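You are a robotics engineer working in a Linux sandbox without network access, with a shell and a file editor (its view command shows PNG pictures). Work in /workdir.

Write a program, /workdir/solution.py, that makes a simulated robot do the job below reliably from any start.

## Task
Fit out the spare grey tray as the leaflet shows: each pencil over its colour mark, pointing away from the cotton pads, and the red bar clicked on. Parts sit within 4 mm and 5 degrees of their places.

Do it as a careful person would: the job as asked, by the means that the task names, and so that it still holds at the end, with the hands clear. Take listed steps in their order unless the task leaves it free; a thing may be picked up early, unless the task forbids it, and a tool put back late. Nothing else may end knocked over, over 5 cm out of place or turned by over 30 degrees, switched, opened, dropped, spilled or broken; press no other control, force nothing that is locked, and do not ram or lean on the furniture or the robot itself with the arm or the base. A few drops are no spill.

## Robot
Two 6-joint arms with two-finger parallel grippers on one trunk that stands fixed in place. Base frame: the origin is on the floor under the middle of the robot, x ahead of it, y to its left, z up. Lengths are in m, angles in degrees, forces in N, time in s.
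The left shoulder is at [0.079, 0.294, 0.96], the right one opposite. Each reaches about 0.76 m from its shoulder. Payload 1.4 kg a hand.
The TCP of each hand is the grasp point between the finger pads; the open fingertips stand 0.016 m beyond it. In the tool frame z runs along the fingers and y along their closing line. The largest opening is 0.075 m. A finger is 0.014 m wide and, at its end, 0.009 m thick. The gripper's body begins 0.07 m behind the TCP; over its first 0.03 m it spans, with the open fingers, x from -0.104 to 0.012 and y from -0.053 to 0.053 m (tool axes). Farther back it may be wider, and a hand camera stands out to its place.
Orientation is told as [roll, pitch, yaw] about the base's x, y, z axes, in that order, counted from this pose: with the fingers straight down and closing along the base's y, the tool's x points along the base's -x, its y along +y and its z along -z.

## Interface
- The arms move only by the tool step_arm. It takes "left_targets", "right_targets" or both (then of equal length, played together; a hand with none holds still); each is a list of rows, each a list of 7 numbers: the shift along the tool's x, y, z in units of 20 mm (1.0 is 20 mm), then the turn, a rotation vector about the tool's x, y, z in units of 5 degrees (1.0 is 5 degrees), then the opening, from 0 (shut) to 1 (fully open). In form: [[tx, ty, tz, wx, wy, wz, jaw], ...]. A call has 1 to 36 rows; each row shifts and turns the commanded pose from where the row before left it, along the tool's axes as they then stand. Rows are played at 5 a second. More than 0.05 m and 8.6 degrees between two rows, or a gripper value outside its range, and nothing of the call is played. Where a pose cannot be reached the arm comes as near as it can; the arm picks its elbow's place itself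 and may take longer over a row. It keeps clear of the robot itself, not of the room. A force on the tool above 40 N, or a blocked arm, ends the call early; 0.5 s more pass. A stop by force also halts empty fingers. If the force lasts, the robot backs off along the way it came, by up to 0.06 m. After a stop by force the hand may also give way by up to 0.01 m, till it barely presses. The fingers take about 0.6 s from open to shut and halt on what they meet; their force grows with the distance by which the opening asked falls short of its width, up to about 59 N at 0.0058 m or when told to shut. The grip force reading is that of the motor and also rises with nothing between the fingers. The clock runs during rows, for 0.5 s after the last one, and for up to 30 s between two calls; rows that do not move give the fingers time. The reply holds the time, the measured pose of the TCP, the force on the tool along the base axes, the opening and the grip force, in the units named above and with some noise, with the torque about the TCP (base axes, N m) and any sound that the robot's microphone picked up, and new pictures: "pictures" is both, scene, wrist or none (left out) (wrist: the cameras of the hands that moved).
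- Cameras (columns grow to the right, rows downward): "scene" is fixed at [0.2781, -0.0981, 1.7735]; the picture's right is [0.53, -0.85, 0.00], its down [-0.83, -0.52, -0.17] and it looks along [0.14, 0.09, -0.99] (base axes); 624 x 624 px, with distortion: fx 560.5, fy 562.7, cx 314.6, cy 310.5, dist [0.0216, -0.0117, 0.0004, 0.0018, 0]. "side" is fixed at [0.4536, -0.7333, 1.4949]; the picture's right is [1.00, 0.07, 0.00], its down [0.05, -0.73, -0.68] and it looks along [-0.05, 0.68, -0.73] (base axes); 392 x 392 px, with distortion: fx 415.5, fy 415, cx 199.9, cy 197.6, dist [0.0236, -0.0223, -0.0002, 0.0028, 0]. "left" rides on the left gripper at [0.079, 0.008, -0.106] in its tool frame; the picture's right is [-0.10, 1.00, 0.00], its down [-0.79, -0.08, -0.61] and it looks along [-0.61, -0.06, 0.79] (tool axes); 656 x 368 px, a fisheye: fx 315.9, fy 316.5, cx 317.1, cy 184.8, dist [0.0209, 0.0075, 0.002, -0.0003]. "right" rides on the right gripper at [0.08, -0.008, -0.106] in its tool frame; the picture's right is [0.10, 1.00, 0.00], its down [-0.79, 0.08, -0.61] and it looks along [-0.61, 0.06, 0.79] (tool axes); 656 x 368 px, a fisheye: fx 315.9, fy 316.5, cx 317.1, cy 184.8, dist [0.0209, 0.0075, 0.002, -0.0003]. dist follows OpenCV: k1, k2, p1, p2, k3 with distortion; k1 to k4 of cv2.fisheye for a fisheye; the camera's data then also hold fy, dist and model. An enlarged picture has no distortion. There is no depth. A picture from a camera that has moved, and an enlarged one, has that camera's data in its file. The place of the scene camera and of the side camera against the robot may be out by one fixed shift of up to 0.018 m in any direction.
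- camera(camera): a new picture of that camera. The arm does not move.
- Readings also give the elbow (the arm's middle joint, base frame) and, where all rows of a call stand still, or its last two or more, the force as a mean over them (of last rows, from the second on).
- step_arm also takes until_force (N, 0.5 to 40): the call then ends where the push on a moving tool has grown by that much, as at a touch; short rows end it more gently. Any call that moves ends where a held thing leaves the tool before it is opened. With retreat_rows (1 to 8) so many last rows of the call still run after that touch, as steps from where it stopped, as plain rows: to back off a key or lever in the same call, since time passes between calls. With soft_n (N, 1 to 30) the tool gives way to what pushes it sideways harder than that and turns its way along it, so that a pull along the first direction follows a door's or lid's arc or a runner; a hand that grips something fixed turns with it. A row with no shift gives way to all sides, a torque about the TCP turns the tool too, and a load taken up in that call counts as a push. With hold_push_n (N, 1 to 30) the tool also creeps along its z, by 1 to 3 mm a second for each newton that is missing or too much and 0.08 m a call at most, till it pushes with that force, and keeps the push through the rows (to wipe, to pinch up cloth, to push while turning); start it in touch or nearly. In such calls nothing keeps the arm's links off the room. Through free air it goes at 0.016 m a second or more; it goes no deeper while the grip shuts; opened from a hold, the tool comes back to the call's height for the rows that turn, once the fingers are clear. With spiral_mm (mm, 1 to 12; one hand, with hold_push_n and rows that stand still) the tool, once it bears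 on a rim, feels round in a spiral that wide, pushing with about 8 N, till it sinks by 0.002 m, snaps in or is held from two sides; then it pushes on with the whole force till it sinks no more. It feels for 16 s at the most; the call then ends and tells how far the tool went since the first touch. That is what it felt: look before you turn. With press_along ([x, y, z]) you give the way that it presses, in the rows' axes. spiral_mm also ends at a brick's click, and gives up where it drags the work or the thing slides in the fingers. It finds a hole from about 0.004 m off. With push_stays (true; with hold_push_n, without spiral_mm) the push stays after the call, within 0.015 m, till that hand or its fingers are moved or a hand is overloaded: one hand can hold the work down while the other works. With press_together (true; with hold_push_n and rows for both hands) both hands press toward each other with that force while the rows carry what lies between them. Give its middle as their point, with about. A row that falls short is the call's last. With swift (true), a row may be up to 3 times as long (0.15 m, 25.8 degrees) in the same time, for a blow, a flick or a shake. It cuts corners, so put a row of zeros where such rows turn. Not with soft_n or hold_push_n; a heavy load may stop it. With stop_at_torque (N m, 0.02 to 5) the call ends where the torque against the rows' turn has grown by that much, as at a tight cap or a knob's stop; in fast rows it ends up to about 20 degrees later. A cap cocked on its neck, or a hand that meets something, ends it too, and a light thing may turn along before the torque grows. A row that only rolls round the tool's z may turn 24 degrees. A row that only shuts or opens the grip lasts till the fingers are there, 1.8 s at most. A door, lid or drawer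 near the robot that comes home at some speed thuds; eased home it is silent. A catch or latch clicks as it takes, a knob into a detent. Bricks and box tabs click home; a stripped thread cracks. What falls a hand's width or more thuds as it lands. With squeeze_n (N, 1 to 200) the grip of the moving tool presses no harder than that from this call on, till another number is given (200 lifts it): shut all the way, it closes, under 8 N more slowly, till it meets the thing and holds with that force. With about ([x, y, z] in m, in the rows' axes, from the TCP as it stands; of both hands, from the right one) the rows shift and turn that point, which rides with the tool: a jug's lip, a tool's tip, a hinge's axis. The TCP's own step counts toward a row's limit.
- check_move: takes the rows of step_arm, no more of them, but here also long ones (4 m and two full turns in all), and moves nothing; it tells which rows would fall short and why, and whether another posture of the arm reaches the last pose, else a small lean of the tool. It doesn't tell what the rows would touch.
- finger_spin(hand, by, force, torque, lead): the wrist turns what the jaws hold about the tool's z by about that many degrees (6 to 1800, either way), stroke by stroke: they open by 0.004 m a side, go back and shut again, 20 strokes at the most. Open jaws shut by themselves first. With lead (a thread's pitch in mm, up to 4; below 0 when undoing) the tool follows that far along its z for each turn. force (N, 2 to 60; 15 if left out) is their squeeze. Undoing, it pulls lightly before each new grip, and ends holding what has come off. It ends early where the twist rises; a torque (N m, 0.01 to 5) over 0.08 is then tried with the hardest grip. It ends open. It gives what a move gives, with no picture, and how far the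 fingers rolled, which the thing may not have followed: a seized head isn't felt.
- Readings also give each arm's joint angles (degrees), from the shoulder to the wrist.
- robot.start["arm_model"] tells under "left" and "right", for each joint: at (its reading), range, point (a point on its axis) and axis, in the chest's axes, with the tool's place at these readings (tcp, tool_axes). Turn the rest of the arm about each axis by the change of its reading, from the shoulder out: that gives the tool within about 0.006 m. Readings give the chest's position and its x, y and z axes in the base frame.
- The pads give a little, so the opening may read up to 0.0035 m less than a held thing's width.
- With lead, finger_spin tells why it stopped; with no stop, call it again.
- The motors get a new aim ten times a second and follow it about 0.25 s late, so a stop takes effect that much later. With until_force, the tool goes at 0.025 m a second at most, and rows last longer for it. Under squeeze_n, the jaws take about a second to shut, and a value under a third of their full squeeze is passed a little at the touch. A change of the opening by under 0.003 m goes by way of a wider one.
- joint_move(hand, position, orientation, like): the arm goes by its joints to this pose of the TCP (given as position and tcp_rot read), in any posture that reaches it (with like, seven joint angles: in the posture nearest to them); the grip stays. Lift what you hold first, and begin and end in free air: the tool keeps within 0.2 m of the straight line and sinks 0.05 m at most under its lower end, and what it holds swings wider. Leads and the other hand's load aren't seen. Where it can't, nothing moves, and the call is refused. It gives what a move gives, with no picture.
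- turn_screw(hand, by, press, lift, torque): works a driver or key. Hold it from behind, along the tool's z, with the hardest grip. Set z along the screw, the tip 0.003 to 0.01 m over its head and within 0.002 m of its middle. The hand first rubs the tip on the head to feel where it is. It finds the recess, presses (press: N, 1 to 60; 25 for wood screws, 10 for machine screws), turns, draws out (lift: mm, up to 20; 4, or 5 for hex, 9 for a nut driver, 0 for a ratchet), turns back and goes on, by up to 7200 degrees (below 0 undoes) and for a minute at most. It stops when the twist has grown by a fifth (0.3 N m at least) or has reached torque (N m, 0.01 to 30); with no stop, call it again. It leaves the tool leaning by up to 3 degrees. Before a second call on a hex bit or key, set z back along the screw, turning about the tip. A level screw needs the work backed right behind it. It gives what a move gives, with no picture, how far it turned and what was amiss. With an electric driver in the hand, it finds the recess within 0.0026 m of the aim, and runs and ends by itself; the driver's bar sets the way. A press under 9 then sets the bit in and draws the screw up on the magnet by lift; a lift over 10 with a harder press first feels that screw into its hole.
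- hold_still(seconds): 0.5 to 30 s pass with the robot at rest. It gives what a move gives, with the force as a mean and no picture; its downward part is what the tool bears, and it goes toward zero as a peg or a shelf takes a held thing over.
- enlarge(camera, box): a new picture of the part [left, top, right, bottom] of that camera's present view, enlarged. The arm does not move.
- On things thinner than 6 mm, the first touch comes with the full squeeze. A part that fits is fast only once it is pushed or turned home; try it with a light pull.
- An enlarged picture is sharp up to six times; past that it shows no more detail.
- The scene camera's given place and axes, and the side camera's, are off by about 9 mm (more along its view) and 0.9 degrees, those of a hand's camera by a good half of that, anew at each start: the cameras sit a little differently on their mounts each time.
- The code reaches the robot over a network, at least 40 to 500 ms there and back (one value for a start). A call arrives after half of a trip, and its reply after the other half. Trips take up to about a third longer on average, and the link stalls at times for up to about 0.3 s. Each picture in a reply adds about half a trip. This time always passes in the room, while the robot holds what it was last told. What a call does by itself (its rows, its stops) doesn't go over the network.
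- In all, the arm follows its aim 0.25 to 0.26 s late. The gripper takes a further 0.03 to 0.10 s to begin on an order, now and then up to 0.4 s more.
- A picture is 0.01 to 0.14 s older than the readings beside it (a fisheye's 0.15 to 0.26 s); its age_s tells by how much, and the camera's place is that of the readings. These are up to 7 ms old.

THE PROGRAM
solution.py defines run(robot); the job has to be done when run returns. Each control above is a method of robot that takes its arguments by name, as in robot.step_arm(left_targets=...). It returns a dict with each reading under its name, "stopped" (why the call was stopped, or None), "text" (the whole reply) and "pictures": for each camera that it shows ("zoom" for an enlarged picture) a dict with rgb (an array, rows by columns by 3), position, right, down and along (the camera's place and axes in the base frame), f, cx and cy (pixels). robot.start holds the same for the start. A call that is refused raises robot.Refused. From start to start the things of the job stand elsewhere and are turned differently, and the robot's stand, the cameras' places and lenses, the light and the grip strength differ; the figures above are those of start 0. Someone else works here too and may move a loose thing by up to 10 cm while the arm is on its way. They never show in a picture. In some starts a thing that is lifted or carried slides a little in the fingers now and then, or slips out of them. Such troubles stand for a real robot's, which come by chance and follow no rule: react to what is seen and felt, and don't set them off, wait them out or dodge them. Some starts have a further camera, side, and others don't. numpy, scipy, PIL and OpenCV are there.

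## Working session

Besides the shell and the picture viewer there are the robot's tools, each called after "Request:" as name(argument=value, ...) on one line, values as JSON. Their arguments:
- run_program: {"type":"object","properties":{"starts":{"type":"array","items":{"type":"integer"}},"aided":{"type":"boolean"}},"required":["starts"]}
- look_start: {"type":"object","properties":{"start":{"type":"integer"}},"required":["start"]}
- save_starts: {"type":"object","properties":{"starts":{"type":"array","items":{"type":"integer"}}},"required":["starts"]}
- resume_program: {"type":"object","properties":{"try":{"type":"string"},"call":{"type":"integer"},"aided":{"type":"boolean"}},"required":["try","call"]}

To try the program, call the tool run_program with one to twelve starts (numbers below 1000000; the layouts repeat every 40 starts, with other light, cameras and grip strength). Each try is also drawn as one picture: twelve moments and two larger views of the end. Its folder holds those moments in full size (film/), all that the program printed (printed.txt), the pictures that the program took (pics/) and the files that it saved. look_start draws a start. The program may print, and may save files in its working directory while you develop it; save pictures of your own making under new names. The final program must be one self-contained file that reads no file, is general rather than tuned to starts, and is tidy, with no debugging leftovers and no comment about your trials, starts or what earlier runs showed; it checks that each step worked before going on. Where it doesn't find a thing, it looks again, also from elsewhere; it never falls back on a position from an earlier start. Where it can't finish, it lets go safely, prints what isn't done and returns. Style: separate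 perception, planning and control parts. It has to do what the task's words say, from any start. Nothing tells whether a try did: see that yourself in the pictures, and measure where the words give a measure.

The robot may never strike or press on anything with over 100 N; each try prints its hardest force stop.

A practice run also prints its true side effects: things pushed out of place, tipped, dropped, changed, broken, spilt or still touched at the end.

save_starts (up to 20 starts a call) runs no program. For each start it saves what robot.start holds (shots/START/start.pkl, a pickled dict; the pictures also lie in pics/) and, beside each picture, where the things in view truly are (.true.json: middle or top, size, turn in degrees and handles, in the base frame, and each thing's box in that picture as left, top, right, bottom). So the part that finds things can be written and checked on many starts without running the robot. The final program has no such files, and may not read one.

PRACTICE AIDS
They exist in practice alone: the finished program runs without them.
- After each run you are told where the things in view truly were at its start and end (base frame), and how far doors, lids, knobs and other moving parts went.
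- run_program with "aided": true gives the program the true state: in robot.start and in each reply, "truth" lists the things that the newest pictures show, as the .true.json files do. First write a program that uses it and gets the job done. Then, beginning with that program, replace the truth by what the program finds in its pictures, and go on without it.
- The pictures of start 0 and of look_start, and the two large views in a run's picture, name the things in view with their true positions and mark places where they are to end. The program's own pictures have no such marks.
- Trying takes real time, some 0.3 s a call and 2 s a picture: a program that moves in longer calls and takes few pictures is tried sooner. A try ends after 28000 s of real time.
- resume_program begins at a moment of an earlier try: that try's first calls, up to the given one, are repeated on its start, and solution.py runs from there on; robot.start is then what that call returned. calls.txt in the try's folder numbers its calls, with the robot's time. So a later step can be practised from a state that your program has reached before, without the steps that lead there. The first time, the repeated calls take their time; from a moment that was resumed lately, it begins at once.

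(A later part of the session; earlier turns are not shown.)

```bash
cd /workdir; cat src/33_find.py src/40_kinematics.py
```

```text
def chroma(tones):
    """The hue and saturation of log colours as a point in a plane; grey lies at its origin."""
    r, g, b = np.moveaxis(np.exp(tones - TONES["table"]), -1, 0)
    return np.stack([(r - g) * 2.1, (r + g - 2 * b) * 1.2], -1) / (r + g + b)[..., None]


def likeness(tones, expected, shading=0.0):
    """How well log colours match (0 to 1) a colour that may be up to `shading` darker."""
    wanted = chroma(expected)
    error, vivid = chroma(tones) - wanted, np.linalg.norm(wanted, axis=-1)
    radial = (error * unit(wanted)).sum(-1)
    aside = (error ** 2).sum(-1) - radial ** 2
    light = np.log(np.exp(tones).sum(-1) / np.exp(expected).sum(-1))
    light = light - np.clip(light, -shading, 0)
    return np.exp(-0.5 * (aside / (0.05 + 0.08 * vivid) ** 2 + (radial / (0.06 + 0.25 * vivid)) ** 2
                          + (light / (0.14 + 0.3 * vivid)) ** 2))


class Evidence:
    """Weighs the colours that a view shows around a spot for and against a body lying there."""

    def __init__(self, view, scenery, solids, body_pose):
        self.eye = view.pose[:3, 3]
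        corners = np.vstack([s.corners for s in solids])
        half = np.abs(corners).max(0)
        half[1:] = half[1:].max()
        grid = np.array(list(itertools.product(np.linspace(-1, 1, 9), (-1, 1), (-1, 1))))
        outline = view.project(carry(body_pose, grid * (half + [25, 12, 12])))
        region = np.zeros(view.size[::-1], np.uint8)
        cv2.fillConvexPoly(region, cv2.convexHull(np.int32(outline.clip(-3000, 3000))), 1)
        stride = int(math.sqrt(region.sum() / 5000)) + 1
        pixels = np.argwhere(region[::stride, ::stride])[:, ::-1] * float(stride)
        pixels = pixels[view.shows(pixels)]
        self.rays = view.rays(pixels)
        self.tones = view.tone[np.int32(pixels[:, 1]), np.int32(pixels[:, 0])]
        expected, self.ranges, known = self._render(scenery)
        ground = known & ~np.isfinite(cast(placed(solids, body_pose), self.eye, self.rays)[1])
        if ground.sum() > 20:
            self.tones = self.tones - np.median((self.tones - expected)[ground], 0)
        self.without = np.where(known, likeness(self.tones, expected, 0.25), 0.4)

    def _render(self, solids):
        index, ranges, normals = cast(solids, self.eye, self.rays)
        names = np.array([s.material for s in solids] + [UNKNOWN])[index]
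        known = names != UNKNOWN
        expected = np.zeros((len(names), 3))
        if known.any():
            expected[known] = tone_of(names[known], normals[known])
        return expected, ranges, known

    def gain(self, solids, body_pose):
        """How much better the colours are explained with the body: in all, and per pixel of it."""
        expected, ranges, known = self._render(placed(solids, body_pose))
        shown = known & (ranges < self.ranges + 1)
        gains = (likeness(self.tones, expected + 0.1, 0.3) - self.without)[shown]
        return gains.sum(), gains.sum() / (len(gains) + 5)


class Sighting:
    """A part's pose fitted in some views, with how well the pictures bear it out."""

    def __init__(self, views, part, guess, covariance, scenery, reach):
        values, vectors = np.linalg.eigh(covariance)
        self.fit = Fit(views, part.solids, guess, vectors * np.sqrt(values.clip(1e-6)), scenery, reach)
        self.pose, self.covariance = self.fit.pose, self.fit.covariance
        self.share, self.count = self.fit.share, self.fit.count
        self.surprise = np.linalg.norm(self.fit.state)


class Survey:
    """The work area as some views from one place show it, searched for parts by their colours."""

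    CELL, HEIGHT = 1.5, 6.0

    def __init__(self, views, world, blinds=()):
        self.views, self.world, self.blinds = views, world, list(blinds)
        self.xs, self.ys = np.arange(*WORK_X, self.CELL), np.arange(*WORK_Y, self.CELL)
        self.tones = np.zeros((len(self.ys), len(self.xs), 3), np.float32)
        self.shown = np.zeros(self.tones.shape[:2], bool)
        for view in sorted(views, key=lambda v: v.focal[0]):
            tones, shown = overhead(view, np.eye(4), self.xs, self.ys, self.HEIGHT, silhouette(view, self.blinds))
            self.tones[shown] = tones[shown]
            self.shown |= shown
        solids = world.solids()
        index = self._paint(solids)
        names = np.array([s.material for s in solids] + [UNKNOWN])[index]
        error = self.tones - np.array([TONES.get(s.material, TONES["wall"]) for s in solids])[index]
        ground = self.shown & np.isin(names, ("wood", "table", "floor"))
        if ground.any():
            cast_off = np.median(error[ground], 0)
            light = (error - cast_off).mean(2)
            ground &= np.abs(error - cast_off - light[..., None]).max(2) < 0.08
            field = np.zeros_like(light)
            for limit in (0.5, 0.2):
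                weight = np.float32(ground & (np.abs(light - field) < limit))
                field = cv2.blur(weight * light, (75, 75)) / (cv2.blur(weight, (75, 75)) + 0.02)
            self.tones -= np.float32(cast_off + field[..., None])

    def _paint(self, solids):
        """Which solid covers each cell, as seen from the camera (-1: none)."""
        eye = self.views[0].pose[:3, 3]
        index = np.full(self.shown.shape, -1, np.int32)
        for i in np.argsort([s.corners[:, 2].max() for s in solids]):
            offsets = solids[i].corners - eye
            flat = eye[:2] + offsets[:, :2] * (self.HEIGHT - eye[2]) / np.minimum(offsets[:, 2:], -5)
            cells = np.int32((flat - [self.xs[0], self.ys[0]]) / self.CELL * 4).clip(-30000, 30000)
            cv2.fillConvexPoly(index, cv2.convexHull(cells), int(i), shift=2)
        return index

    def lines(self, part, count):
        """Level poses along which the part's colour shows, likeliest first."""
        solids = self.world.solids(part)
        index = self._paint(solids)
        expected = np.array([TONES.get(s.material, TONES["wall"]) for s in solids] + [np.zeros(3)])[index]
        plain = np.array([s.material in ("wood", "table", "floor") for s in solids] + [False])[index]
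        behind = np.where(plain, likeness(self.tones, expected, 0.1), likeness(self.tones, expected, 0.6))
        pale = part.material in ("pads", "divider")
        own = likeness(self.tones, TONES[part.material] + 0.05, 0.1 if pale else 0.55)
        colour = np.float32(self.shown * own ** 2 / (own + behind + 0.02))
        length, narrow, wide = 2 * part.half[0], 2 * part.half[1:].min(), 2 * part.half[1:].max()
        inner = (length * 0.95, wide * 0.9 if pale or part.kind == "block" else narrow)
        sizes = [tuple(int(v / self.CELL / 2) * 2 + 1 for v in size)
                 for size in (inner, (length + 12, wide + 14), (length + 24, wide + 26))]
        hollow = np.prod(sizes[1]) / np.prod(sizes[2])
        side = int(np.hypot(*colour.shape))
        peaks = []
        for yaw in np.arange(0, 180, 2.0 if length > 100 else 5.0):
            warp = cv2.getRotationMatrix2D((colour.shape[1] / 2, colour.shape[0] / 2), yaw, 1)
            warp[:, 2] += (side - np.array(colour.shape[::-1])) / 2
            turned = cv2.warpAffine(colour, warp, (side, side))
            body, near, far = (cv2.blur(turned, size) for size in sizes)
            score = body - (far - hollow * near) / (1 - hollow)
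            for _ in range(2):
                _, best, _, spot = cv2.minMaxLoc(score)
                cv2.circle(score, spot, int(20 / self.CELL), -1, -1)
                cell = cv2.invertAffineTransform(warp) @ [*spot, 1]
                peaks.append((best, cell * self.CELL + [self.xs[0], self.ys[0]], yaw))
        chosen = []
        for score, spot, yaw in sorted(peaks, key=lambda p: -p[0]):
            offsets = [np.abs((spot - c[:2, 3]) @ c[:2, :2]) for c in chosen]
            if score > 0.15 and all(x > length / 2 or y > wide / 2 + 8 for x, y in offsets):
                chosen.append(shift(*spot, self.HEIGHT) @ turn(Z_AXIS, yaw))
        return chosen[:count]

    def best_view(self, t):
        def merit(view):
            pixel = view.project(t[:3, 3])
            return min(np.r_[pixel, view.size - pixel].min(), 110) * math.sqrt(view.focal[0])
        return max(self.views, key=merit)

    def examine(self, part, guesses):
        """The best fit of a part out of some level poses that it may lie in."""
        view = self.best_view(guesses[0])
        scenery = self.world.solids(part) + self.blinds
        evidence = Evidence(view, scenery, part.solids, guesses[0])
        reach = min(25.0, 3 + 6 * view.focal[0] / np.linalg.norm((guesses[0] - view.pose)[:3, 3]))
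        sightings = []
        for level in guesses:
            guess, covariance = self.world.lying(part, level)
            sighting = Sighting([view], part, guess, covariance, scenery, reach)
            sighting.gain, sighting.mean_gain = evidence.gain(part.solids, sighting.pose)
            sighting.merit = max(sighting.gain, 0.1) * sighting.share ** 2 * (1 + 0.15 * level[2, 2])
            sightings.append(sighting)
        return max(sightings, key=lambda s: s.merit)

    def along(self, part, line):
        """Level poses in which a part would show its colour along a line."""
        eye = self.views[0].pose[:3, 3]
        guesses = []
        for lie in part.lies():
            level = line @ lie
            height = self.world.resting(part, level)[2, 3]
            level[:3, 3] = eye + (line[:3, 3] - eye) * (height - eye[2]) / (self.HEIGHT - eye[2])
            guesses.append(level @ shift(9.0 if part.kind == "pencil" else 0.0))
        return guesses

    def in_store(self, part):
        """The part's pose if it lies in the rack or stands in its holder."""
        if part.kind == "pencil":
            rows = np.abs(self.ys - RACK_Y) < 70
            own = likeness(self.tones[rows], TONES[part.material] + 0.05, 0.55) * self.shown[rows]
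            eye = self.views[0].pose[:3, 3]
            seen_at = eye[0] + (RACK_X - eye[0]) * (self.HEIGHT - eye[2]) / (RACK_Z - eye[2])
            x = RACK_X[np.interp(seen_at, self.xs, ndimage.uniform_filter1d(own.mean(0), 3)).argmax()]
            sighting = self.examine(part, [shift(x, RACK_Y) @ turn(Z_AXIS, a) for a in (-90, 90)])
            return sighting if sighting.share > 0.7 and sighting.mean_gain > 0.25 else None
        if part.material == "divider":
            sighting = self.examine(part, [shift(*DIVIDER_STAND)])
            return sighting if sighting.share > 0.6 and sighting.mean_gain > 0.05 else None
        return None

    def find(self, part):
        """The part's likeliest pose; None if nothing looks enough like it."""
        sighting = self.in_store(part)
        if sighting is not None:
            return sighting
        sightings = []
        for line in self.lines(part, 3):
            sighting = self.examine(part, self.along(part, line))
            if sighting.share > 0.45 and sighting.mean_gain > 0.17:
                sightings.append(sighting)
                if sighting.share > 0.75 and sighting.mean_gain > 0.25:
                    break
        return max(sightings, key=lambda s: s.share * s.mean_gain, default=None)
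# ======================================================================
# Planning: arm kinematics, and the error between readings and the true hand
# ======================================================================

JOINTS = [0, 1, 3, 4, 5, 6]
DOWN = pose(np.diag([-1.0, 1, -1]))


def tool_reading(reply, hand):
    rotation = Rotation.from_euler("xyz", reply[hand + "_tcp_rot"], degrees=True).as_matrix()
    return pose(rotation, np.array(reply[hand + "_position"]) * 1000) @ DOWN


class Kinematics:
    """An arm in the base frame: a turning shoulder, three pitch joints, a swing and a roll."""

    ZERO = np.array([0.0, 0, 90, 0, 90, 0])

    def __init__(self, start, hand):
        model = start["arm_model"][hand]
        chest = shift(*np.array(start["chest position"]) * 1000)
        self.low, self.high = np.array(model["range"])[JOINTS].T
        self.points = carry(chest, np.array(model["point"])[JOINTS] * 1000)
        self.axes = unit(np.array(model["axis"])[JOINTS])
        self.tool = chest @ pose(np.array(model["tool_axes"]).T, np.array(model["tcp"]) * 1000)
        self.points, axes, tool = self.chain(2 * self.ZERO - np.array(model["at"])[JOINTS])
        self.points[:, 1] = self.points[0, 1]
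        self.axes, self.tool = np.round(axes), pose(np.round(tool[:3, :3]), tool[:3, 3])
        self.tool[1, 3] = self.points[0, 1]
        self.wrist = np.array([self.points[4, 0], self.points[0, 1], self.points[5, 2]])
        self.points[3, 2] = self.wrist[2]

    def chain(self, joints):
        """The joints' points and axes and the tool's pose."""
        t, points, axes = np.eye(4), [], []
        for point, axis, angle in zip(self.points, self.axes, np.radians(joints - self.ZERO)):
            points.append(carry(t, point))
            axes.append(t[:3, :3] @ axis)
            rotation = rotation_of(axis * angle)
            t = t @ pose(rotation, point - rotation @ point)
        return np.array(points), np.array(axes), t @ self.tool

    def forward(self, joints):
        return self.chain(joints)[2]

    def solve(self, target):
        """The joint angles for a pose, elbow up; the elbow is straight if the pose is too far."""
        wrist = carry(target @ inverse(self.tool), self.wrist) - self.points[0]
        azimuth = heading(wrist)
        rotation = turn(Z_AXIS, -azimuth)[:3, :3] @ target[:3, :3] @ self.tool[:3, :3].T
        swing = math.asin(np.clip(rotation[1, 0], -1, 1))
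        pitch = math.atan2(-rotation[2, 0], rotation[0, 0])
        roll = math.atan2(-rotation[1, 2], rotation[1, 1])
        shoulder, upper, fore = np.diff(self.points[:4], axis=0)
        link = self.wrist[0] - self.points[3, 0]
        out = math.hypot(*wrist[:2]) - shoulder[0] - link * math.cos(pitch)
        up = wrist[2] - shoulder[2] + link * math.sin(pitch)
        a, b = np.linalg.norm(upper), np.linalg.norm(fore)
        cosine = np.clip((out * out + up * up - a * a - b * b) / (2 * a * b), -1, 1)
        bend = math.acos(cosine)
        lean = math.atan2(out, up) - math.atan2(b * math.sin(bend), a + b * cosine)
        second = lean - math.atan2(upper[0], upper[2])
        third = lean + bend - math.atan2(fore[0], fore[2]) - second
        angles = np.degrees([0, second, third, pitch - second - third,
                             swing * self.axes[4, 2], roll * self.axes[5, 0]])
        angles[0] = azimuth * self.axes[0, 2]
        return self.ZERO + wrap(angles)

    def slack(self, joints):
        """Degrees to the nearest joint limit or to the stretched elbow; negative if beyond."""
        return min((joints - self.low).min(), (self.high - joints).min(), (joints[2] - 26) / 2)

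    def jacobian(self, joints):
        """Small tool motions (tool frame) per degree of each joint."""
        points, axes, tool = self.chain(joints)
        return np.vstack([tool[:3, :3].T @ np.cross(axes, tool[:3, 3] - points).T * math.radians(1),
                          tool[:3, :3].T @ axes.T])

    def loads(self, joints):
        """The torques (N m) of the arm's own weight on its joints."""
        points, axes, tool = self.chain(joints)
        centres = np.array([(points[1] + points[2]) / 2, (points[2] + points[3]) / 2, points[4],
                            carry(tool, (-40, 0, -110))])
        weights = 0.0098 * np.array([1.3, 1.0, 0.5, 0.9]) * (np.arange(6)[:, None] < [2, 3, 4, 6])
        levers = weights @ centres - weights.sum(1)[:, None] * points
        return levers[:, 0] * axes[:, 1] - levers[:, 1] * axes[:, 0]


class HandModel:
    """Where a hand truly is in the board's frame: a Kalman filter over the arm's errors.

    The rows of the state are the error of the arm's stand and of the camera's seat, and for each
    joint its offset, its give under load, its backlash, and a rest that fades as the arm moves.
    `lens` is the camera's given pose on the tool, `mount` its pose as found from the fingers.
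    """

    SPREAD = np.array([[25, 25, 15, 1.2, 1.2, 1.5], [5, 5, 5, 0.8, 0.8, 0.8], [1.5] * 6,
                       [0.1, 0.2, 0.3, 0.6, 1.0, 1.0], [0.4] * 6, [0.15] * 6])
    BACKLASH = np.array([0.17, 0.10, 0.07, 0.07, 0.08, 0.06])
    NOISE = np.diag([0.15, 0.15, 0.15, 0.04, 0.04, 0.04]) ** 2

    def __init__(self, kinematics, lens, joints):
        self.kinematics, self.lens, self.mount = kinematics, lens, lens
        self.joints, self.play = joints, np.zeros(6)
        self.foot = shift(*kinematics.points[0])
        self.begin(np.eye(4))

    def begin(self, board):
        """Starts afresh from the board's pose in the base frame."""
        self.stand = inverse(board) @ self.foot
        self.covariance = np.diag(self.SPREAD.ravel() ** 2)
        self._set(np.zeros((6, 6)))

    def _set(self, state):
        self.state = state
        self.base = self.stand @ nudge(state[0]) @ inverse(self.foot)
        self.seat = self.lens @ nudge(state[1])

    def _bend(self, joints):
        offset, give, _, rest = self.state[2:]
        return offset + give * self.kinematics.loads(joints) + rest

    def camera(self):
        bent = self.joints + self._bend(self.joints) + (1 + self.state[4]) * self.play
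        return self.base @ self.kinematics.forward(bent) @ self.seat

    def tool(self):
        return self.camera() @ inverse(self.mount)

    def tool_at(self, joints):
        return self.base @ self.kinematics.forward(joints + self._bend(joints)) @ self.seat @ inverse(self.mount)

    def in_base(self, tool):
        """A true pose of the tool as the bent arm holds it in the base frame."""
        return inverse(self.base) @ tool @ self.mount @ inverse(self.seat)

    def joints_for(self, tool):
        """The joint readings at which the tool truly has a pose, backlash aside."""
        bent = self.kinematics.solve(self.in_base(tool))
        return bent - self._bend(bent - self._bend(bent))

    def pass_through(self, path):
        """Takes note of the joint readings that the arm went through."""
        travel = 0.0
        for joints in path:
            self.play = np.clip(self.play - (joints - self.joints), -self.BACKLASH, self.BACKLASH)
            travel += np.linalg.norm(joints - self.joints)
            self.joints = joints
        fade = np.ones((6, 6))
        fade[5] = math.exp(-travel / 60 - 0.01)
        self.covariance *= np.outer(fade, fade)
        self.covariance += np.diag(((1 - fade ** 2) * self.SPREAD ** 2).ravel())
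        self._set(self.state * fade)

    def _slopes(self):
        per_joint = adjoint(inverse(self.lens)) @ self.kinematics.jacobian(self.joints)
        return np.hstack([adjoint(inverse(self.camera()) @ self.stand), np.eye(6), per_joint,
                          per_joint * self.kinematics.loads(self.joints), per_joint * self.play, per_joint])

    def doubt(self):
        """The covariance of the camera's pose, in its own frame."""
        slopes = self._slopes()
        return slopes @ self.covariance @ slopes.T + self.NOISE

    def correct(self, camera, information):
        """Takes in the camera's pose as a picture gave it, and the information that the picture added."""
        for _ in range(2):
            before = self.doubt()
            gain = self.covariance @ np.linalg.solve(before, self._slopes()).T
            self._set(self.state + (gain @ step_of(inverse(self.camera()) @ camera)).reshape(6, 6))
        after = np.linalg.inv(np.linalg.inv(before) + information)
        covariance = self.covariance - gain @ (before - after) @ gain.T
        self.covariance = (covariance + covariance.T) / 2
```

```bash
cd /workdir; cat src/45_plan.py src/50_arm.py
```

```text
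# ======================================================================
# Planning: grasps, ways to let go, and routes
#
# Each choice has a cost: nothing for an upright hand with room to spare, infinity if it cannot be.
# ======================================================================

Grasp = namedtuple("Grasp", "hand hold width cost face")
Pick = namedtuple("Pick", "cost grasp tool opening")
Put = namedtuple("Put", "cost place opening final")
Handover = namedtuple("Handover", "cost place grasp")
CHEST = chest_solids()
HOVER = 38.0


def cheapest(options, refine, tries=14):
    """The best refined option, where `refine` can only add to an option's cost; None if none holds."""
    best = None
    for option in sorted(options, key=lambda o: o[0]):
        if option[0] >= (best.cost if best else np.inf) or tries == 0:
            break
        refined = refine(*option)
        if refined and refined.cost < np.inf:
            tries -= 1
            best = refined if best is None or refined.cost < best.cost else best
    return best


def margins(model, tool):
    """How far an arm stays from its joints' limits (degrees) and its hand from the chest (mm)."""
    based = model.in_base(tool)
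    slack = model.kinematics.slack(model.kinematics.solve(based) - model.state[2])
    if slack < 0 or based[0, 3] > 380:
        return slack, np.inf
    return slack, clearance(CHEST, carry(based, hand_points(30)[1])).min()


def effort(model, tool, rise=HOVER):
    """The cost for an arm to hold its tool at a pose and straight above it."""
    worst = np.full(2, np.inf)
    for height in {rise, 0.0}:
        worst = np.minimum(worst, margins(model, shift(z=height) @ tool))
        if worst[0] < 2.5 or worst[1] < 14:
            return np.inf
    return ((np.maximum([10, 32] - worst, 0) / [5, 14]) ** 2).sum()


def crowding(obstacles, tool, opening):
    """The cost of a hand's nearness to things."""
    fingers, body = hand_points(math.ceil(opening))
    room = np.r_[clearance(obstacles, carry(tool, fingers)), (clearance(obstacles, carry(tool, body)) - 5) / 3]
    return np.inf if room.min() < 0.3 else (np.maximum(1 - np.sort(room)[:12] / 3, 0) ** 2).mean() * 3


def pointing(spot, yaw, lean, distance):
    """The pose of a tool that points at a spot from a distance, leaning away from its camera's side."""
    return shift(*spot) @ turn(Z_AXIS, yaw) @ turn(Y_AXIS, -lean) @ DOWN @ shift(z=-distance)


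def vantage(model, spot, yaws, distance):
    """A pose from which a hand's camera sees a spot, looking along one of `yaws` as nearly as it can."""
    options = [((swing / 30) ** 2 + ((lean - 10) / 20) ** 2 + (more / 40) ** 2,
                pointing(spot, yaw + swing, lean, distance + more))
               for yaw in yaws for swing in (0, -25, 25, -55, 55, -90, 90)
               for lean in (-15, 0, 10, 25, 40) for more in (0, 50, 110)]
    best = cheapest(options, lambda cost, tool: Put(cost + effort(model, tool, 0.0), tool, None, False))
    return best and best.place


def route(model, target, points, obstacles):
    """True poses that take a hand, whose shape with its load is `points`, clear of things to a pose."""
    def raised(t, height):
        return shift(z=max(0.0, height - carry(t, points)[:, 2].min())) @ t

    start, ways = model.tool(), []
    for height in (-100, 45, 80, 120, 170, 230):
        top, end = raised(start, height), raised(target, height)
        first, last = model.joints_for(top), model.joints_for(end)
        count = int(max(np.abs(last - first).max() / 6.5, gap(top, end)[0] / 32, gap(top, end)[1] / 7)) + 1
        crossing = [raised(model.tool_at(q), height) for q in np.linspace(first, last, count + 1)[1:]]
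        rising, sinking = between(start, top, 25, 7), between(end, target, 25, 7)
        room = min(clearance(obstacles, carry(t, points)).min() for t in [top] + crossing)
        slack, chest = np.min([margins(model, t) for t in rising + crossing + sinking], 0)
        ways.append((min(room - 9 - min(count, 6), chest - 12, slack * 5), rising + crossing + sinking))
        if ways[-1][0] > 0:
            break
    return max(ways, key=lambda way: way[0])[1]


class Planner:
    """Ways to bring one part to its place: straight, by way of a free spot, or from hand to hand."""

    LEANS = (-30, -20, -10, 0, 10, 20, 28, 36)
    STOPOVER, HANDOVER = 5.0, 8.0

    def __init__(self, world, models, part):
        self.world, self.models, self.part = world, models, part
        self.obstacles = world.obstacles(part)

    def grasps(self, face):
        """Grasps by either hand that come down the z of `face` and close along its y."""
        part, points = self.part, carry(inverse(face), self.part.points)
        half = points[:, 0].max()
        for offset in PITCH * np.arange(-4, 5):
            if abs(offset) > half - 10:
                continue
            slab = points[np.abs(points[:, 0] - offset) < 6.9]
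            top = slab[:, 2].max()
            across = slab[slab[:, 2] > top - part.bite, 1]
            for end, lean in itertools.product((0, 180), self.LEANS):
                tip = (offset, (across.min() + across.max()) / 2, top - part.bite + 4 * abs(math.sin(math.radians(lean))))
                hold = face @ pointing(tip, end, lean, FINGERTIP)
                x, _, z = carry(inverse(hold) @ face, (half if end else -half, 0, 0))
                unseen = min(max(11 - heading((z + 106, 79 - x)), 0) / 4, 1.7) ** 2
                cost = (lean / 20) ** 2 + 2.5 * (offset / half) ** 2 + unseen
                yield from (Grasp(hand, hold, np.ptp(across), cost, face) for hand in self.models)

    def rolled(self, grasp, degrees):
        """The turn, in the part's frame, that swings a hand sideways round what it grips."""
        centre = np.zeros(3) if self.part.kind == "pencil" else carry(grasp.hold, (0, 0, FINGERTIP - 4))
        return pivot(centre, grasp.face[:3, 0], degrees)

    def reachable_picks(self):
        """Grasps that an arm reaches where the part lies, each with a cost and the hand's roll."""
        part = self.part
        face = max((turn(X_AXIS, a) for a in (0, 90, 180, 270)), key=lambda f: (part.pose @ f)[2, 2])
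        ease = 25 if part.kind == "pencil" else 14
        faces = [face, face @ turn(Z_AXIS, 90)] if 2 * part.half[0] < FULL_OPENING - 10 else [face]
        for grasp in itertools.chain(*map(self.grasps, faces)):
            for size in (0, 12, 21, 30) if part.kind == "block" else (0, 12, 21, 30, 38):
                efforts = {roll: effort(self.models[grasp.hand], part.pose @ self.rolled(grasp, roll) @ grasp.hold)
                           for roll in {size, -size}}
                yield from ((grasp.cost + cost + (roll / ease) ** 2, grasp, roll)
                            for roll, cost in efforts.items() if cost < np.inf)
                if min(efforts.values()) < 0.3:
                    break

    def roomy_pick(self, cost, grasp, roll):
        """A pick with its depth and its opening fitted to what lies around."""
        part, picks = self.part, []
        itself = placed(part.solids, part.pose)
        span = grasp.width + 8 * abs(math.sin(math.radians(roll))) * (part.kind != "pencil")
        most = part.bite - (5.6 if part.kind == "pencil" else 4.3) + 3 * abs(grasp.hold[:3, 2] @ grasp.face[:3, 0])
        for rise in np.linspace(0, most, int(most / 1.3) + 2):
            lifted = grasp._replace(hold=shift(*rise * grasp.face[:3, 2]) @ grasp.hold, cost=grasp.cost + 2.5 * rise / part.bite)
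            tool = part.pose @ self.rolled(grasp, roll) @ lifted.hold
            shut = crowding(self.obstacles, tool, grasp.width)
            for spare, tight in ((16, 0.0), (10, 0.6), (6, 2.0)) if shut < np.inf else ():
                opening = min(span + spare, FULL_OPENING)
                crowded = max(shut, crowding(self.obstacles + itself, tool, opening))
                picks.append(Pick(cost + lifted.cost - grasp.cost + tight + crowded, lifted, tool, opening))
                if crowded < shut + 0.3:
                    break
            if picks and shut < 0.4 and picks[-1].cost < np.inf:
                break
        return min(picks, key=lambda p: p.cost, default=None)

    def seats(self, grasp):
        """Poses at or just over the part's place in which a grasp may let go of it, with their costs."""
        part, model = self.part, self.models[grasp.hand]
        pencil = part.kind == "pencil"
        for twin, roll in itertools.product(part.twins, (0, 14, -14, 26, -26) if pencil else (0,)):
            seat = part.goal @ twin @ turn(X_AXIS, roll)
            if (seat @ grasp.hold)[2, 2] < -0.65 and abs(grasp.hold[0, 1]) < 0.5:
                cost = effort(model, seat @ grasp.hold) + (roll / 25) ** 2
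                if cost < np.inf:
                    yield cost, seat

    def ending(self, grasp):
        """How a grasp best lets go of the part at its place; None if it cannot."""
        pencil = self.part.kind == "pencil"
        opening = grasp.width + (4.0 if pencil else 7.0)
        offsets = list(itertools.product((0, 2, -2), (0, 2.5, 5, 8, 11, 15)) if pencil
                       else itertools.product((0,), (0, 1.5, 3, 5)))
        options = [(cost + 0.4 * abs(aside) + 0.15 * lift, shift(aside, 0, lift) @ seat)
                   for cost, seat in self.seats(grasp) for aside, lift in offsets]
        return cheapest(options, lambda cost, place: Put(
            cost + crowding(self.obstacles, place @ grasp.hold, opening), place, opening, True), 5)

    def finishers(self):
        """Good grasps for the last leg, of each hand and from each end, with the cost of that leg."""
        groups = {}
        for grasp in self.grasps(np.eye(4)):
            cost = grasp.cost + min((cost for cost, _ in self.seats(grasp)), default=np.inf)
            key = grasp.hand, grasp.hold[0, 0] > 0, np.sign(round(carry(grasp.hold, (0, 0, FINGERTIP))[0] / 40))
            groups.setdefault(key, []).append((cost, grasp))
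        best = [option for options in groups.values() for option in sorted(options, key=lambda o: o[0])[:2]]
        endings = [(grasp, self.ending(grasp)) for cost, grasp in best if cost < np.inf]
        return [grasp._replace(cost=grasp.cost + ending.cost) for grasp, ending in endings if ending]

    def free_spots(self):
        """Poses in which the part would lie upright and free on the board, with their costs."""
        part, cell = self.part, 4.0
        taken = np.ones((int(np.ptp(BOARD_X) / cell) + 2, int(np.ptp(BOARD_Y) / cell) + 2), np.uint8)
        taken[1:-1, 1:-1] = 0
        corner = np.array([BOARD_X[0], BOARD_Y[0]]) - cell / 2
        for solid in self.world.solids(part):
            if solid.corners[:, 2].max() > 1:
                cv2.fillConvexPoly(taken, cv2.convexHull(np.int32((solid.corners[:, :2] - corner) / cell + 0.5)[:, ::-1].copy()), 1)
        room = ndimage.distance_transform_edt(1 - taken) * cell
        outline = np.array(list(itertools.product(np.linspace(-1, 1, 13), (-1, 1), (0,)))) * part.half
        spots = []
        for x, y, yaw in itertools.product(range(*BOARD_X, 25), range(*BOARD_Y, 25), range(0, 360, 30)):
            spot = shift(x, y, -part.points[:, 2].min()) @ turn(Z_AXIS, yaw)
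            least = ndimage.map_coordinates(room, ((carry(spot, outline)[:, :2] - corner) / cell).T, order=0).min()
            if least > 10:
                spots.append(((max(30 - least, 0) / 15) ** 2, spot))
        return spots

    def stopovers(self):
        """Free spots from which some finisher reaches the part, with the cost of all that follows."""
        last_legs = sorted(self.finishers, key=lambda grasp: grasp.cost)
        options = []
        for cost, spot in self.free_spots[::len(self.free_spots) // 400 + 1]:
            best = np.inf
            for grasp in last_legs:
                if grasp.cost < best:
                    best = min(best, grasp.cost + effort(self.models[grasp.hand], spot @ grasp.hold))
            options.append((self.STOPOVER + cost + best, spot))
        return options

    def set_down(self, grasp, options):
        """The best of some spots for a grasp to leave the part on; None if it reaches none."""
        def refine(cost, spot):
            tool, opening = spot @ grasp.hold, grasp.width + 8
            cost += effort(self.models[grasp.hand], tool) if tool[2, 2] < -0.65 else np.inf
            if cost < np.inf:
                lifted = shift(z=max(0.0, 1.0 - carry(tool, hand_points(math.ceil(opening))[0])[:, 2].min()))
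                return Put(cost + crowding(self.obstacles, lifted @ tool, opening), lifted @ spot, opening, False)
            return None
        return cheapest(options, refine, 6)

    def meeting(self, cost, giver, taker):
        """Where two hands best meet to pass the part between their grasps; None if they cannot."""
        fingers, body = hand_points(math.ceil(taker.width + 24))
        others = placed(sum(hand_solids(giver.width + 12), []), giver.hold)
        room = min(clearance(others, carry(taker.hold, points)).min() - margin
                   for points, margin in ((fingers, 7), (body, 9)))
        if room < 0:
            return None
        down = giver.hold[:3, 2] + taker.hold[:3, 2]
        roll = math.degrees(math.atan2(-down[1], -down[2]) if np.hypot(*down[1:]) > 0.3 else math.pi / 2)
        options = []
        for yaw, more in itertools.product(range(0, 360, 20), (0, -20, 20, 180)):
            rotation = turn(Z_AXIS, yaw) @ turn(X_AXIS, roll + more)
            ways = [(self.models[g.hand].in_base(rotation @ g.hold)[1:3, 2] * (1 if g.hand == "right" else -1, -1))
                    for g in (giver, taker)]
            if np.all(np.array(ways) > (0.3, -0.15)):
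                options += [(cost + (max(8 - room, 0) / 8) ** 2 + (wrap(more, 180) / 30) ** 2 + abs(y) / 200,
                             shift(*carry(self.models[giver.hand].base, (x, y, BOARD_HEIGHT + 95))) @ rotation)
                            for x, y in itertools.product((350, 410), (0, -90, 90))]

        def refine(cost, place):
            tools = [(self.models[g.hand], place @ g.hold @ shift(z=back)) for g in (giver, taker) for back in (0, -45)]
            for model, tool in tools:
                cost += effort(model, tool, 0.0) / 2 if cost < np.inf else 0
            if cost < np.inf:
                cost += sum(crowding(self.obstacles, tool, FULL_OPENING) for _, tool in tools)
            return Handover(cost, place, taker)
        return cheapest(options, refine, 4)

    def onward(self, grasp):
        """What best follows once a grasp holds the part: a Put or a Handover; None if nothing can."""
        part = self.part
        ways = [self.ending(grasp)]
        if ways[0] is None or ways[0].cost > self.STOPOVER:
            if abs(grasp.hold[1, 2]) < 0.7 and any((twin @ grasp.hold)[2, 2] < -0.65 for twin in part.twins):
                ways.append(self.set_down(grasp, self.stopovers))
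            else:
                options = [(self.HANDOVER + taker.cost, grasp, taker._replace(hold=twin @ taker.hold))
                           for taker in self.finishers for twin in part.twins if taker.hand != grasp.hand]
                ways.append(cheapest(options, self.meeting, 3))
        return min((way for way in ways if way), key=lambda way: way.cost, default=None)

    def plan(self, keep=None):
        """The pick that begins the best whole way; None if there is none.

        A pick like `keep`, for which the hand is already on its way, is preferred.
        """
        def bonus(grasp):
            same = keep and keep.hand == grasp.hand and max(gap(keep.hold, grasp.hold)) < 9
            return 0.0 if same or keep is None else 1.0

        def refine(_, cost, grasp, roll):
            pick = self.roomy_pick(cost, grasp, roll)
            onward = pick and pick.cost < np.inf and self.onward(pick.grasp)
            return pick._replace(cost=pick.cost + onward.cost) if onward else None

        options, detour = [], self.STOPOVER if self.part.pose[2, 2] > 0.7 else self.HANDOVER
        for cost, grasp, roll in self.reachable_picks():
            rest = min((cost for cost, _ in self.seats(grasp)), default=np.inf)
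            options.append((cost + bonus(grasp) + min(rest, detour), cost + bonus(grasp), grasp, roll))
        return cheapest(options, refine, 8)
# ======================================================================
# Control: one arm
# ======================================================================


class Arm:
    """Moves a hand through true poses in the board's frame, leading each joint by its friction."""

    FRICTION = np.array([0.3, 0.8, 0.42, 0.3, 0.4, 0.38])
    LEAST_STEP = 0.12

    def __init__(self, robot, hand):
        self.robot, self.hand = robot, hand
        self.kinematics = Kinematics(robot.start, hand)
        self.command = tool_reading(robot.start, hand)
        lens = inverse(self.command) @ View(robot.start["pictures"][hand]).given
        self.model = HandModel(self.kinematics, lens, self.kinematics.solve(self.command))
        self.bias, self.friction = np.zeros(6), self.FRICTION.copy()
        self.jaw = FULL_OPENING
        self._note(robot.start)

    @property
    def pose(self):
        return self.model.tool()

    def _note(self, reply, path=()):
        self.reply = reply
        self.opening = reply[self.hand + "_opening"] * 1000
        self.model.pass_through([*path, self.kinematics.solve(tool_reading(reply, self.hand))])

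    def anchor(self):
        """Makes the commanded pose the one that the arm stands at."""
        self.command = tool_reading(self.reply, self.hand)
        angles = Rotation.from_matrix((self.command @ DOWN)[:3, :3]).as_euler("xyz", degrees=True)
        self._note(self.robot.joint_move(hand=self.hand, position=(self.command[:3, 3] / 1000).tolist(),
                                         orientation=angles.tolist()))

    def play(self, commands, path=(), **options):
        """Plays commanded poses as rows. Tells whether all of them were played and reached."""
        rows = []
        for command in commands:
            step = step_of(inverse(self.command) @ command)
            rows.append(np.r_[step[:3] / 20, step[3:] / 5, self.jaw / FULL_OPENING].tolist())
            self.command = command
        for first in range(0, len(rows), 36):
            reply = self.robot.step_arm(**{self.hand + "_targets": rows[first:first + 36]}, **options)
            if reply["stopped"] or any("out of reach" in key for key in reply):
                self._note(reply)
                self.trouble = reply["stopped"] or "out of reach"
                self.anchor()
                return False
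            self._note(reply, path[first:first + 36][:-1])
        return True

    def follow(self, path, learn=True, **options):
        """Takes the joint readings along a path, and learns from what is left how far to lead them."""
        joints, way, run, commands = self.model.joints, np.zeros(6), np.zeros(6), [self.command]
        for wanted in path:
            moving = np.abs(wanted - joints) > self.LEAST_STEP
            step = np.where(moving, wanted - joints, 0)
            run = np.where(step * way < 0, 0, run) + np.abs(step)
            joints, way = joints + step, np.where(moving, np.sign(step), way)
            aim = joints + self.bias + way * self.friction
            commands += between(commands[-1], self.kinematics.forward(aim), 48, 8.4)
        if not self.play(commands[1:], path, **options):
            return False
        LOG.append((self.hand, joints, way, run, aim - self.model.joints, self.bias.copy(), self.friction.copy(), len(path)))
        if learn:
            short = np.clip(joints - self.model.joints, -0.4, 0.4) * (run > 0.5)
            self.bias += 0.3 * short
            self.friction = np.clip(self.friction + 0.1 * way * short, 0.5 * self.FRICTION, 1.5 * self.FRICTION)
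        return True

    def move(self, targets, pace=20.0, **options):
        """Goes in straight lines through true poses, `pace` mm a row."""
        poses = [self.pose]
        for target in targets:
            poses += between(poses[-1], target, pace, min(7.0, pace / 3))
        joints, play, path = self.model.joints, self.model.play, []
        for t in poses[1:]:
            link = self.model.joints_for(t)
            play = np.clip(play - (link - joints - play), -self.model.BACKLASH, self.model.BACKLASH)
            joints = link - play
            path.append(joints)
        return self.follow(path, **options)

    def settle(self, target, tolerance=0.6):
        """Takes out the tool's level offset and yaw from a pose with the wrist alone.

        The joints slip in jerks, so a short step is made from a little way back.
        """
        for _ in range(6):
            now = self.pose
            error = np.r_[(target - now)[:2, 3], math.degrees(vector_of(target @ inverse(now))[2])]
            pr('   s',error)
            if np.linalg.norm(error) < tolerance:
                return True
            slopes = np.kron(np.eye(2), now[:3, :3]) @ self.kinematics.jacobian(self.model.joints)
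            slopes = slopes[[0, 1, 5], 3:]
            step = np.linalg.solve(slopes.T @ slopes + 0.03 * np.eye(3), slopes.T @ error)
            step[np.abs(step) * np.linalg.norm(slopes, axis=0) < 0.5 * tolerance] = 0
            step = np.r_[0, 0, 0, step]
            way = np.sign(step)
            end = self.model.joints + step + way * self.model.BACKLASH + (way != 0) * self.model.play
            if not self.follow([end - way * np.maximum(np.abs(step), 0.8) * share for share in (1, 1, 0.5, 0)]):
                break
        return False

    def set_jaw(self, opening, **options):
        self.jaw = float(np.clip(opening, 0, FULL_OPENING))
        return self.play([self.command], **options)

    def picture(self):
        """A picture from the hand at rest, with the camera's pose as the readings give it."""
        self.play([self.command], pictures="wrist")
        view = View(self.reply["pictures"][self.hand])
        view.pose = self.model.camera()
        return view
```

```bash
cd /workdir; cat dev/build.py dev/lib.py dev/plib.py dev/xc.py dev/x6.py dev/t25.py dev/t17.py dev/tl.py; ls runs shots
```

```text
import glob,sys
parts=[open(f).read().rstrip('\n') for f in sorted(glob.glob('/workdir/src/*.py'))]
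parts+=[open('/workdir/dev/'+n+'.py').read().rstrip('\n') for n in sys.argv[1:]]
s='\n\n\n'.join(parts)+'\n'
compile(s,'solution.py','exec')
open('/workdir/solution.py','w').write(s); print(len(s.splitlines()),'lines')
import glob,pickle,json,os,sys
from PIL import Image
_src=''.join(open(f).read()+'\n\n' for f in sorted(glob.glob('/workdir/src/*.py')))
open('/tmp/_all.py','w').write(_src)
exec(compile(_src,'/tmp/_all.py','exec'))
np.set_printoptions(precision=2,suppress=True,linewidth=170)
def save(name,im): Image.fromarray(np.ascontiguousarray(im)).save('/workdir/v/'+name+'.png')
def start(s):
    d=pickle.load(open(f'/workdir/shots/{s}/start.pkl','rb'))
    t={}
    for f in glob.glob(f'/workdir/shots/{s}/pics/*.true.json'):
        for x in json.load(open(f))['things']: t[(x['name'],tuple(x['centre']))]=x
    return d,list(t.values())
def tray_xy(things):
    for x in things:
        if x['name']=='tray divider': return np.array(x['centre'][:2])*1000-[175,120]
def tile(ims,n):
    h=max(i.shape[0] for i in ims);w=max(i.shape[1] for i in ims)
    ims=[np.pad(i,((0,h-i.shape[0]),(0,w-i.shape[1]),(0,0))) for i in ims]
    while len(ims)%n: ims.append(np.zeros_like(ims[0]))
    return np.vstack([np.hstack(ims[i:i+n]) for i in range(0,len(ims),n)])
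def planeview(v,o,eu,ev,ur,vr,s,grid=10,gain=1.0):
    """rectify on plane o+u*eu+v*ev; u to the right, v upward"""
    us=np.arange(ur[0],ur[1],1/s); vs=np.arange(vr[1],vr[0],-1/s)
    P=np.array(o,float)+us[None,:,None]*np.array(eu)+vs[:,None,None]*np.array(ev)
    px=v.project(P).astype(np.float32)
    im=cv2.remap(v.rgb,px[...,0],px[...,1],cv2.INTER_CUBIC)
    im=np.clip(im*gain,0,255).astype(np.uint8)
    if grid:
        for u in np.arange(np.ceil(ur[0]/grid)*grid,ur[1],grid):
            c=int(round((u-ur[0])*s)); im[::6,min(c,im.shape[1]-1)]=(0,255,255); cv2.putText(im,'%g'%u,(c+1,10),0,.35,(255,255,255),1)
        for w in np.arange(np.ceil(vr[0]/grid)*grid,vr[1],grid):
            r=int(round((vr[1]-w)*s)); im[min(r,im.shape[0]-1),::6]=(0,255,255); cv2.putText(im,'%g'%w,(0,r-1),0,.35,(255,255,255),1)
    return im
import time
def show(view,fits,scale=1,gamma=.8,cam=False):
    im=np.clip((view.rgb/255.)**gamma*255,0,255).astype(np.uint8)
    im=cv2.resize(im,None,fx=scale,fy=scale,interpolation=cv2.INTER_CUBIC)
    for f in fits:
        P=np.eye(4) if hasattr(f,'fit') else f.pose
        f=getattr(f,'fit',f); k=0
        for o in getattr(f,'outlines',[]):
            m=f.matched[k:k+len(o.points)];k+=len(o.points)
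            if o.view is view:
                for p,ok in zip(view.project(carry(P,o.points)),m):
                    q=((p+.5)*scale-.5)*16
                    cv2.circle(im,(int(q[0]),int(q[1])),16,(0,255,0) if ok else (255,0,255),-1,cv2.LINE_AA,4)
    return im
RACK=['yellow','purple','turquoise','red','pink','green','orange','blue']
def rack_solids():
    return sum([placed(pencil_solids(c),shift(x,RACK_Y,RACK_Z)@turn(Z_AXIS,90 if c in('turquoise','orange') else -90)) for c,x in zip(RACK,RACK_X)],[])
NAMES={'carmine':'red','tangerine':'orange','lemon':'yellow','leaf':'green','turquoise':'turquoise','cobalt':'blue','plum':'purple','blush':'pink'}
def tname(t):
    n=t['name']
    if 'studio' in n: return NAMES[n.split()[0]]
    return {'tray divider':'divider','pencil rest':'rest','banded cotton pad bundle':'pads','pink block eraser':'pink eraser','green block eraser':'green eraser','clip bar':'bar'}.get(n)
def tpose(t,O):
    n=tname(t)
    return shift(*(np.array(t['centre'])*1000-O))@turn(Z_AXIS,t['yaw']+(0 if n=='pads' or n in COLOURS else 90))
def tsolids(n):
    if n in COLOURS: return pencil_solids(n)
    return {'divider':lambda:block((132.6,3,26),n),'rest':rest_solids,'bar':bar_solids,'pads':pads_solids}.get(n,lambda:block((56,24,15),n))()
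def scene_set(run):
    st,log=pickle.load(open(f'/workdir/runs/{run}/log.pkl','rb'))
    r=[x[-1] for x in log if x[0] in('scene','full')][0]
    Z=[x[-1]['pictures']['zoom'] for x in log if x[0]=='sz' or x[1]=='scene' and x[0]!='full']
    return r['pictures']['scene'],Z,r['truth']
RUNS=['009_start7','009_start2','009_start10','009_start17','008_start3','008_start8','005_start5','005_start14']
exec(open('/workdir/dev/lib.py').read())
def desc(W,p,g):
    h=g.hold; tip=carry(h,(0,0,16)); sg=1 if h[0,0]>0 else -1
    return '%s off%+d lean%+d'%(g.hand[0],tip[0]*sg,-np.degrees(np.arcsin(h[0,2]))*sg)
def setup(s):
    d,T=start(s); O=np.r_[tray_xy(T),748]; W=World(); M={}
    for h in('left','right'):
        K=Kinematics(d,h); M[h]=HandModel(K,shift(79,8,-106),K.solve(tool_reading(d,h))); M[h].begin(shift(*O))
    rests=[t for t in T if tname(t)=='rest']
    for p in W.parts:
        if p.kind=='pencil': p.pose=shift(RACK_X[RACK.index(p.material)],RACK_Y,RACK_Z)@turn(Z_AXIS,90 if p.material in('turquoise','orange') else -90); continue
        t=rests.pop() if p.material=='rest' else [t for t in T if tname(t)==p.material][0]
        p.pose=W.resting(p,tpose(t,O)@turn(X_AXIS,90 if t['tilt']>60 else 0))
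    return W,M,O
import pickle,time
np.set_printoptions(precision=2,suppress=True,linewidth=170)
def pr(*a): print(*a,file=open('out.txt','a'))
RACK=['yellow','purple','turquoise','red','pink','green','orange','blue']
def rack_solids():
    return sum([placed(pencil_solids(c),shift(x,RACK_Y,RACK_Z)@turn(Z_AXIS,90 if c in('turquoise','orange') else -90)) for c,x in zip(RACK,RACK_X)],[])
def tray_O(things):
    for x in things:
        if x['name']=='tray divider': return np.r_[np.array(x['centre'][:2])*1000-[175,120],748]
def xpose(x,y,z,yaw=0,lean=0): return shift(x,y,z)@turn(Z_AXIS,yaw)@turn(Y_AXIS,-lean)@DOWN
def xgo(a,t,**k):
    q0,q1=a.model.joints,a.model.joints_for(t); n=int(np.abs(q1-q0).max()/5)+1
    return a.follow([q0+(q1-q0)*(i+1)/n for i in range(n)],**k)
def xfix(a,S,first=False,tag=''):
    v=a.picture(); M=a.model
    if first: M.mount=fit_mount([v],M.lens,75)
    riders=placed(hand_mask(a.opening),inverse(M.mount)); g=v.pose; C=M.doubt()
    x=match_board(v,S,range(-9,10,3),100,placed(riders,g))[0] if first else g
    f=CameraFix([v],S,x,C,riders,25 if first else min(30,5+3*np.sqrt(np.trace(C[:3,:3])*4+np.trace(C[3:,3:])*30)))
    pr('fix',tag,'%.2f'%f.share,f.count,adjoint(M.mount)@step_of(inverse(g)@f.pose))
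    if f.share>.5: M.correct(f.pose,f.information)
    return v
LOG=[]
def run(robot):
    O=tray_O(robot.start['truth'])
    A={h:Arm(robot,h) for h in('left','right')}
    for h,s in(('left',1),('right',-1)):
        a=A[h]; a.model.begin(shift(*O)); a.anchor()
        xgo(a,shift(*-O)@xpose(60,s*560,1010,s*90))
    rng=np.random.default_rng(1); R=[]
    for h,s in(('right',-1),('left',1)):
        a=A[h]; xgo(a,xpose(0,0,250))
        for i in range(14):
            t=xpose(rng.uniform(0,50),s*rng.uniform(0,120),110,rng.choice([0,-s*80]),rng.choice([0,15]))
            E=lambda t:np.r_[(a.pose-t)[:3,3],np.degrees(vector_of(a.pose@inverse(t)))]
            xgo(a,shift(0,0,30)@t); a.move([t],10); pr('arrive',E(t)); R.append(('arrive',E(t)))
            for pace in ((3,10) if i%2 else (10,3)):
                a.settle(t); R.append(('settle',E(t)))
                t=shift(0,0,-9.9)@t; a.move([t],pace); pr('down',pace,E(t)); R.append(('down%d'%pace,E(t)))
        pr(a.bias,a.friction)
        xgo(a,xpose(0,0,250)); xgo(a,shift(*-O)@xpose(60,s*560,1010,s*90))
    pickle.dump((LOG,R),open('log.pkl','wb'))
exec(open('/workdir/dev/plib.py').read())
for s,i in((5,2),(8,11),(12,13)):
    W,M,O=setup(s); p=W.parts[i]
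    for q in W.parts[:i]: q.pose=q.goal
    P=Planner(W,M,p); L=sorted(P.reachable_picks(),key=lambda l:l[0]); print(s,p.name,step_of(p.pose),len(L))
    for c,g,r in L[:8]:
        k=P.roomy_pick(c,g,r); t=time.time()
        o=k and k.cost<np.inf and P.onward(k.grasp)
        print('  %.1f'%c,desc(W,p,g),r,k and (round(k.cost,1),k.opening),o and o.cost,'%.1f'%(time.time()-t))
exec(open('/workdir/dev/lib.py').read())
ims=[]
for run in (sys.argv[1:] or RUNS):
    pic,Z,T=scene_set(run); v=View(pic); O=np.r_[tray_xy(T),748]; W=World()
    G=find_board(v)
    f=CameraFix([v],W.solids(),inverse(G[0])@v.given,np.diag([15,15,15,1.2,1.2,1.2])**2,reach=10)
    vs=[View(z) for z in Z]; f=CameraFix(vs,W.solids(),f.pose,np.diag([5,5,5,.5,.5,.5])**2,reach=5); v.pose=f.pose
    S=Survey(vs+[v],W,placed([box((-200,160),(-430,430),(900,919),UNKNOWN,False)],inverse(G[0]))); t=time.time(); fits=[]
    for p in W.parts[::-1]:
        s=S.find(p)
        if s is None: print(run,p.name,'NOT FOUND',[(step_of(l)[[0,1,5]],(lambda s:(round(s.share,2),round(s.mean_gain,2)))(S.examine(p,S.along(p,l)))) for l in S.lines(p,3)]); continue
        p.pose=s.pose; fits.append(s.fit)
        tt=min([t for t in T if tname(t)==p.material],key=lambda t:np.linalg.norm(tpose(t,O)[:3,3]-s.pose[:3,3])); P=tpose(tt,O)
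        e=s.pose[:3,3]-P[:3,3]; dy=wrap(heading(s.pose[:3,0])-heading(P[:3,0]),360 if p.kind=='pencil' else 180); tl=np.degrees(np.arccos(p.upright(s.pose)[2,2]))
        if np.abs(e).max()>2 or abs(dy)>1.5 or abs(tl-tt['tilt'])>3 or s.share<.7 or s.mean_gain<.3 and p.name!='divider': print(run,'%-20s'%p.name,e,'%.1f tilt %.0f/%.0f share %.2f gain %.2f'%(dy,tl,tt['tilt'],s.share,s.mean_gain))
    print(run,'%.1fs'%(time.time()-t))
import sys,numpy as np
from PIL import Image
n=int(sys.argv[1]); ims=[np.array(Image.open(f).convert('RGB')) for f in sys.argv[2:]]
h=max(i.shape[0] for i in ims);w=max(i.shape[1] for i in ims)
ims=[np.pad(i,((0,h-i.shape[0]),(0,w-i.shape[1]),(0,0))) for i in ims]
while len(ims)%n: ims.append(np.zeros_like(ims[0]))
Image.fromarray(np.vstack([np.hstack(ims[i:i+n]) for i in range(0,len(ims),n)])).save('/workdir/v/a.png')
runs:
002_start0
004_start0
005_start14
005_start5
006_start0
007_start0
008_start3
008_start8
009_start10
009_start17
009_start2
009_start7
010_start0
011_start0
011_start3
012_start0
012_start3

shots:
0
1
10
11
12
13
14
15
16
17
18
19
2
3
4
40
41
42
43
44
45
46
47
48
49
5
50
51
52
53
54
55
56
57
58
59
6
7
8
9
```

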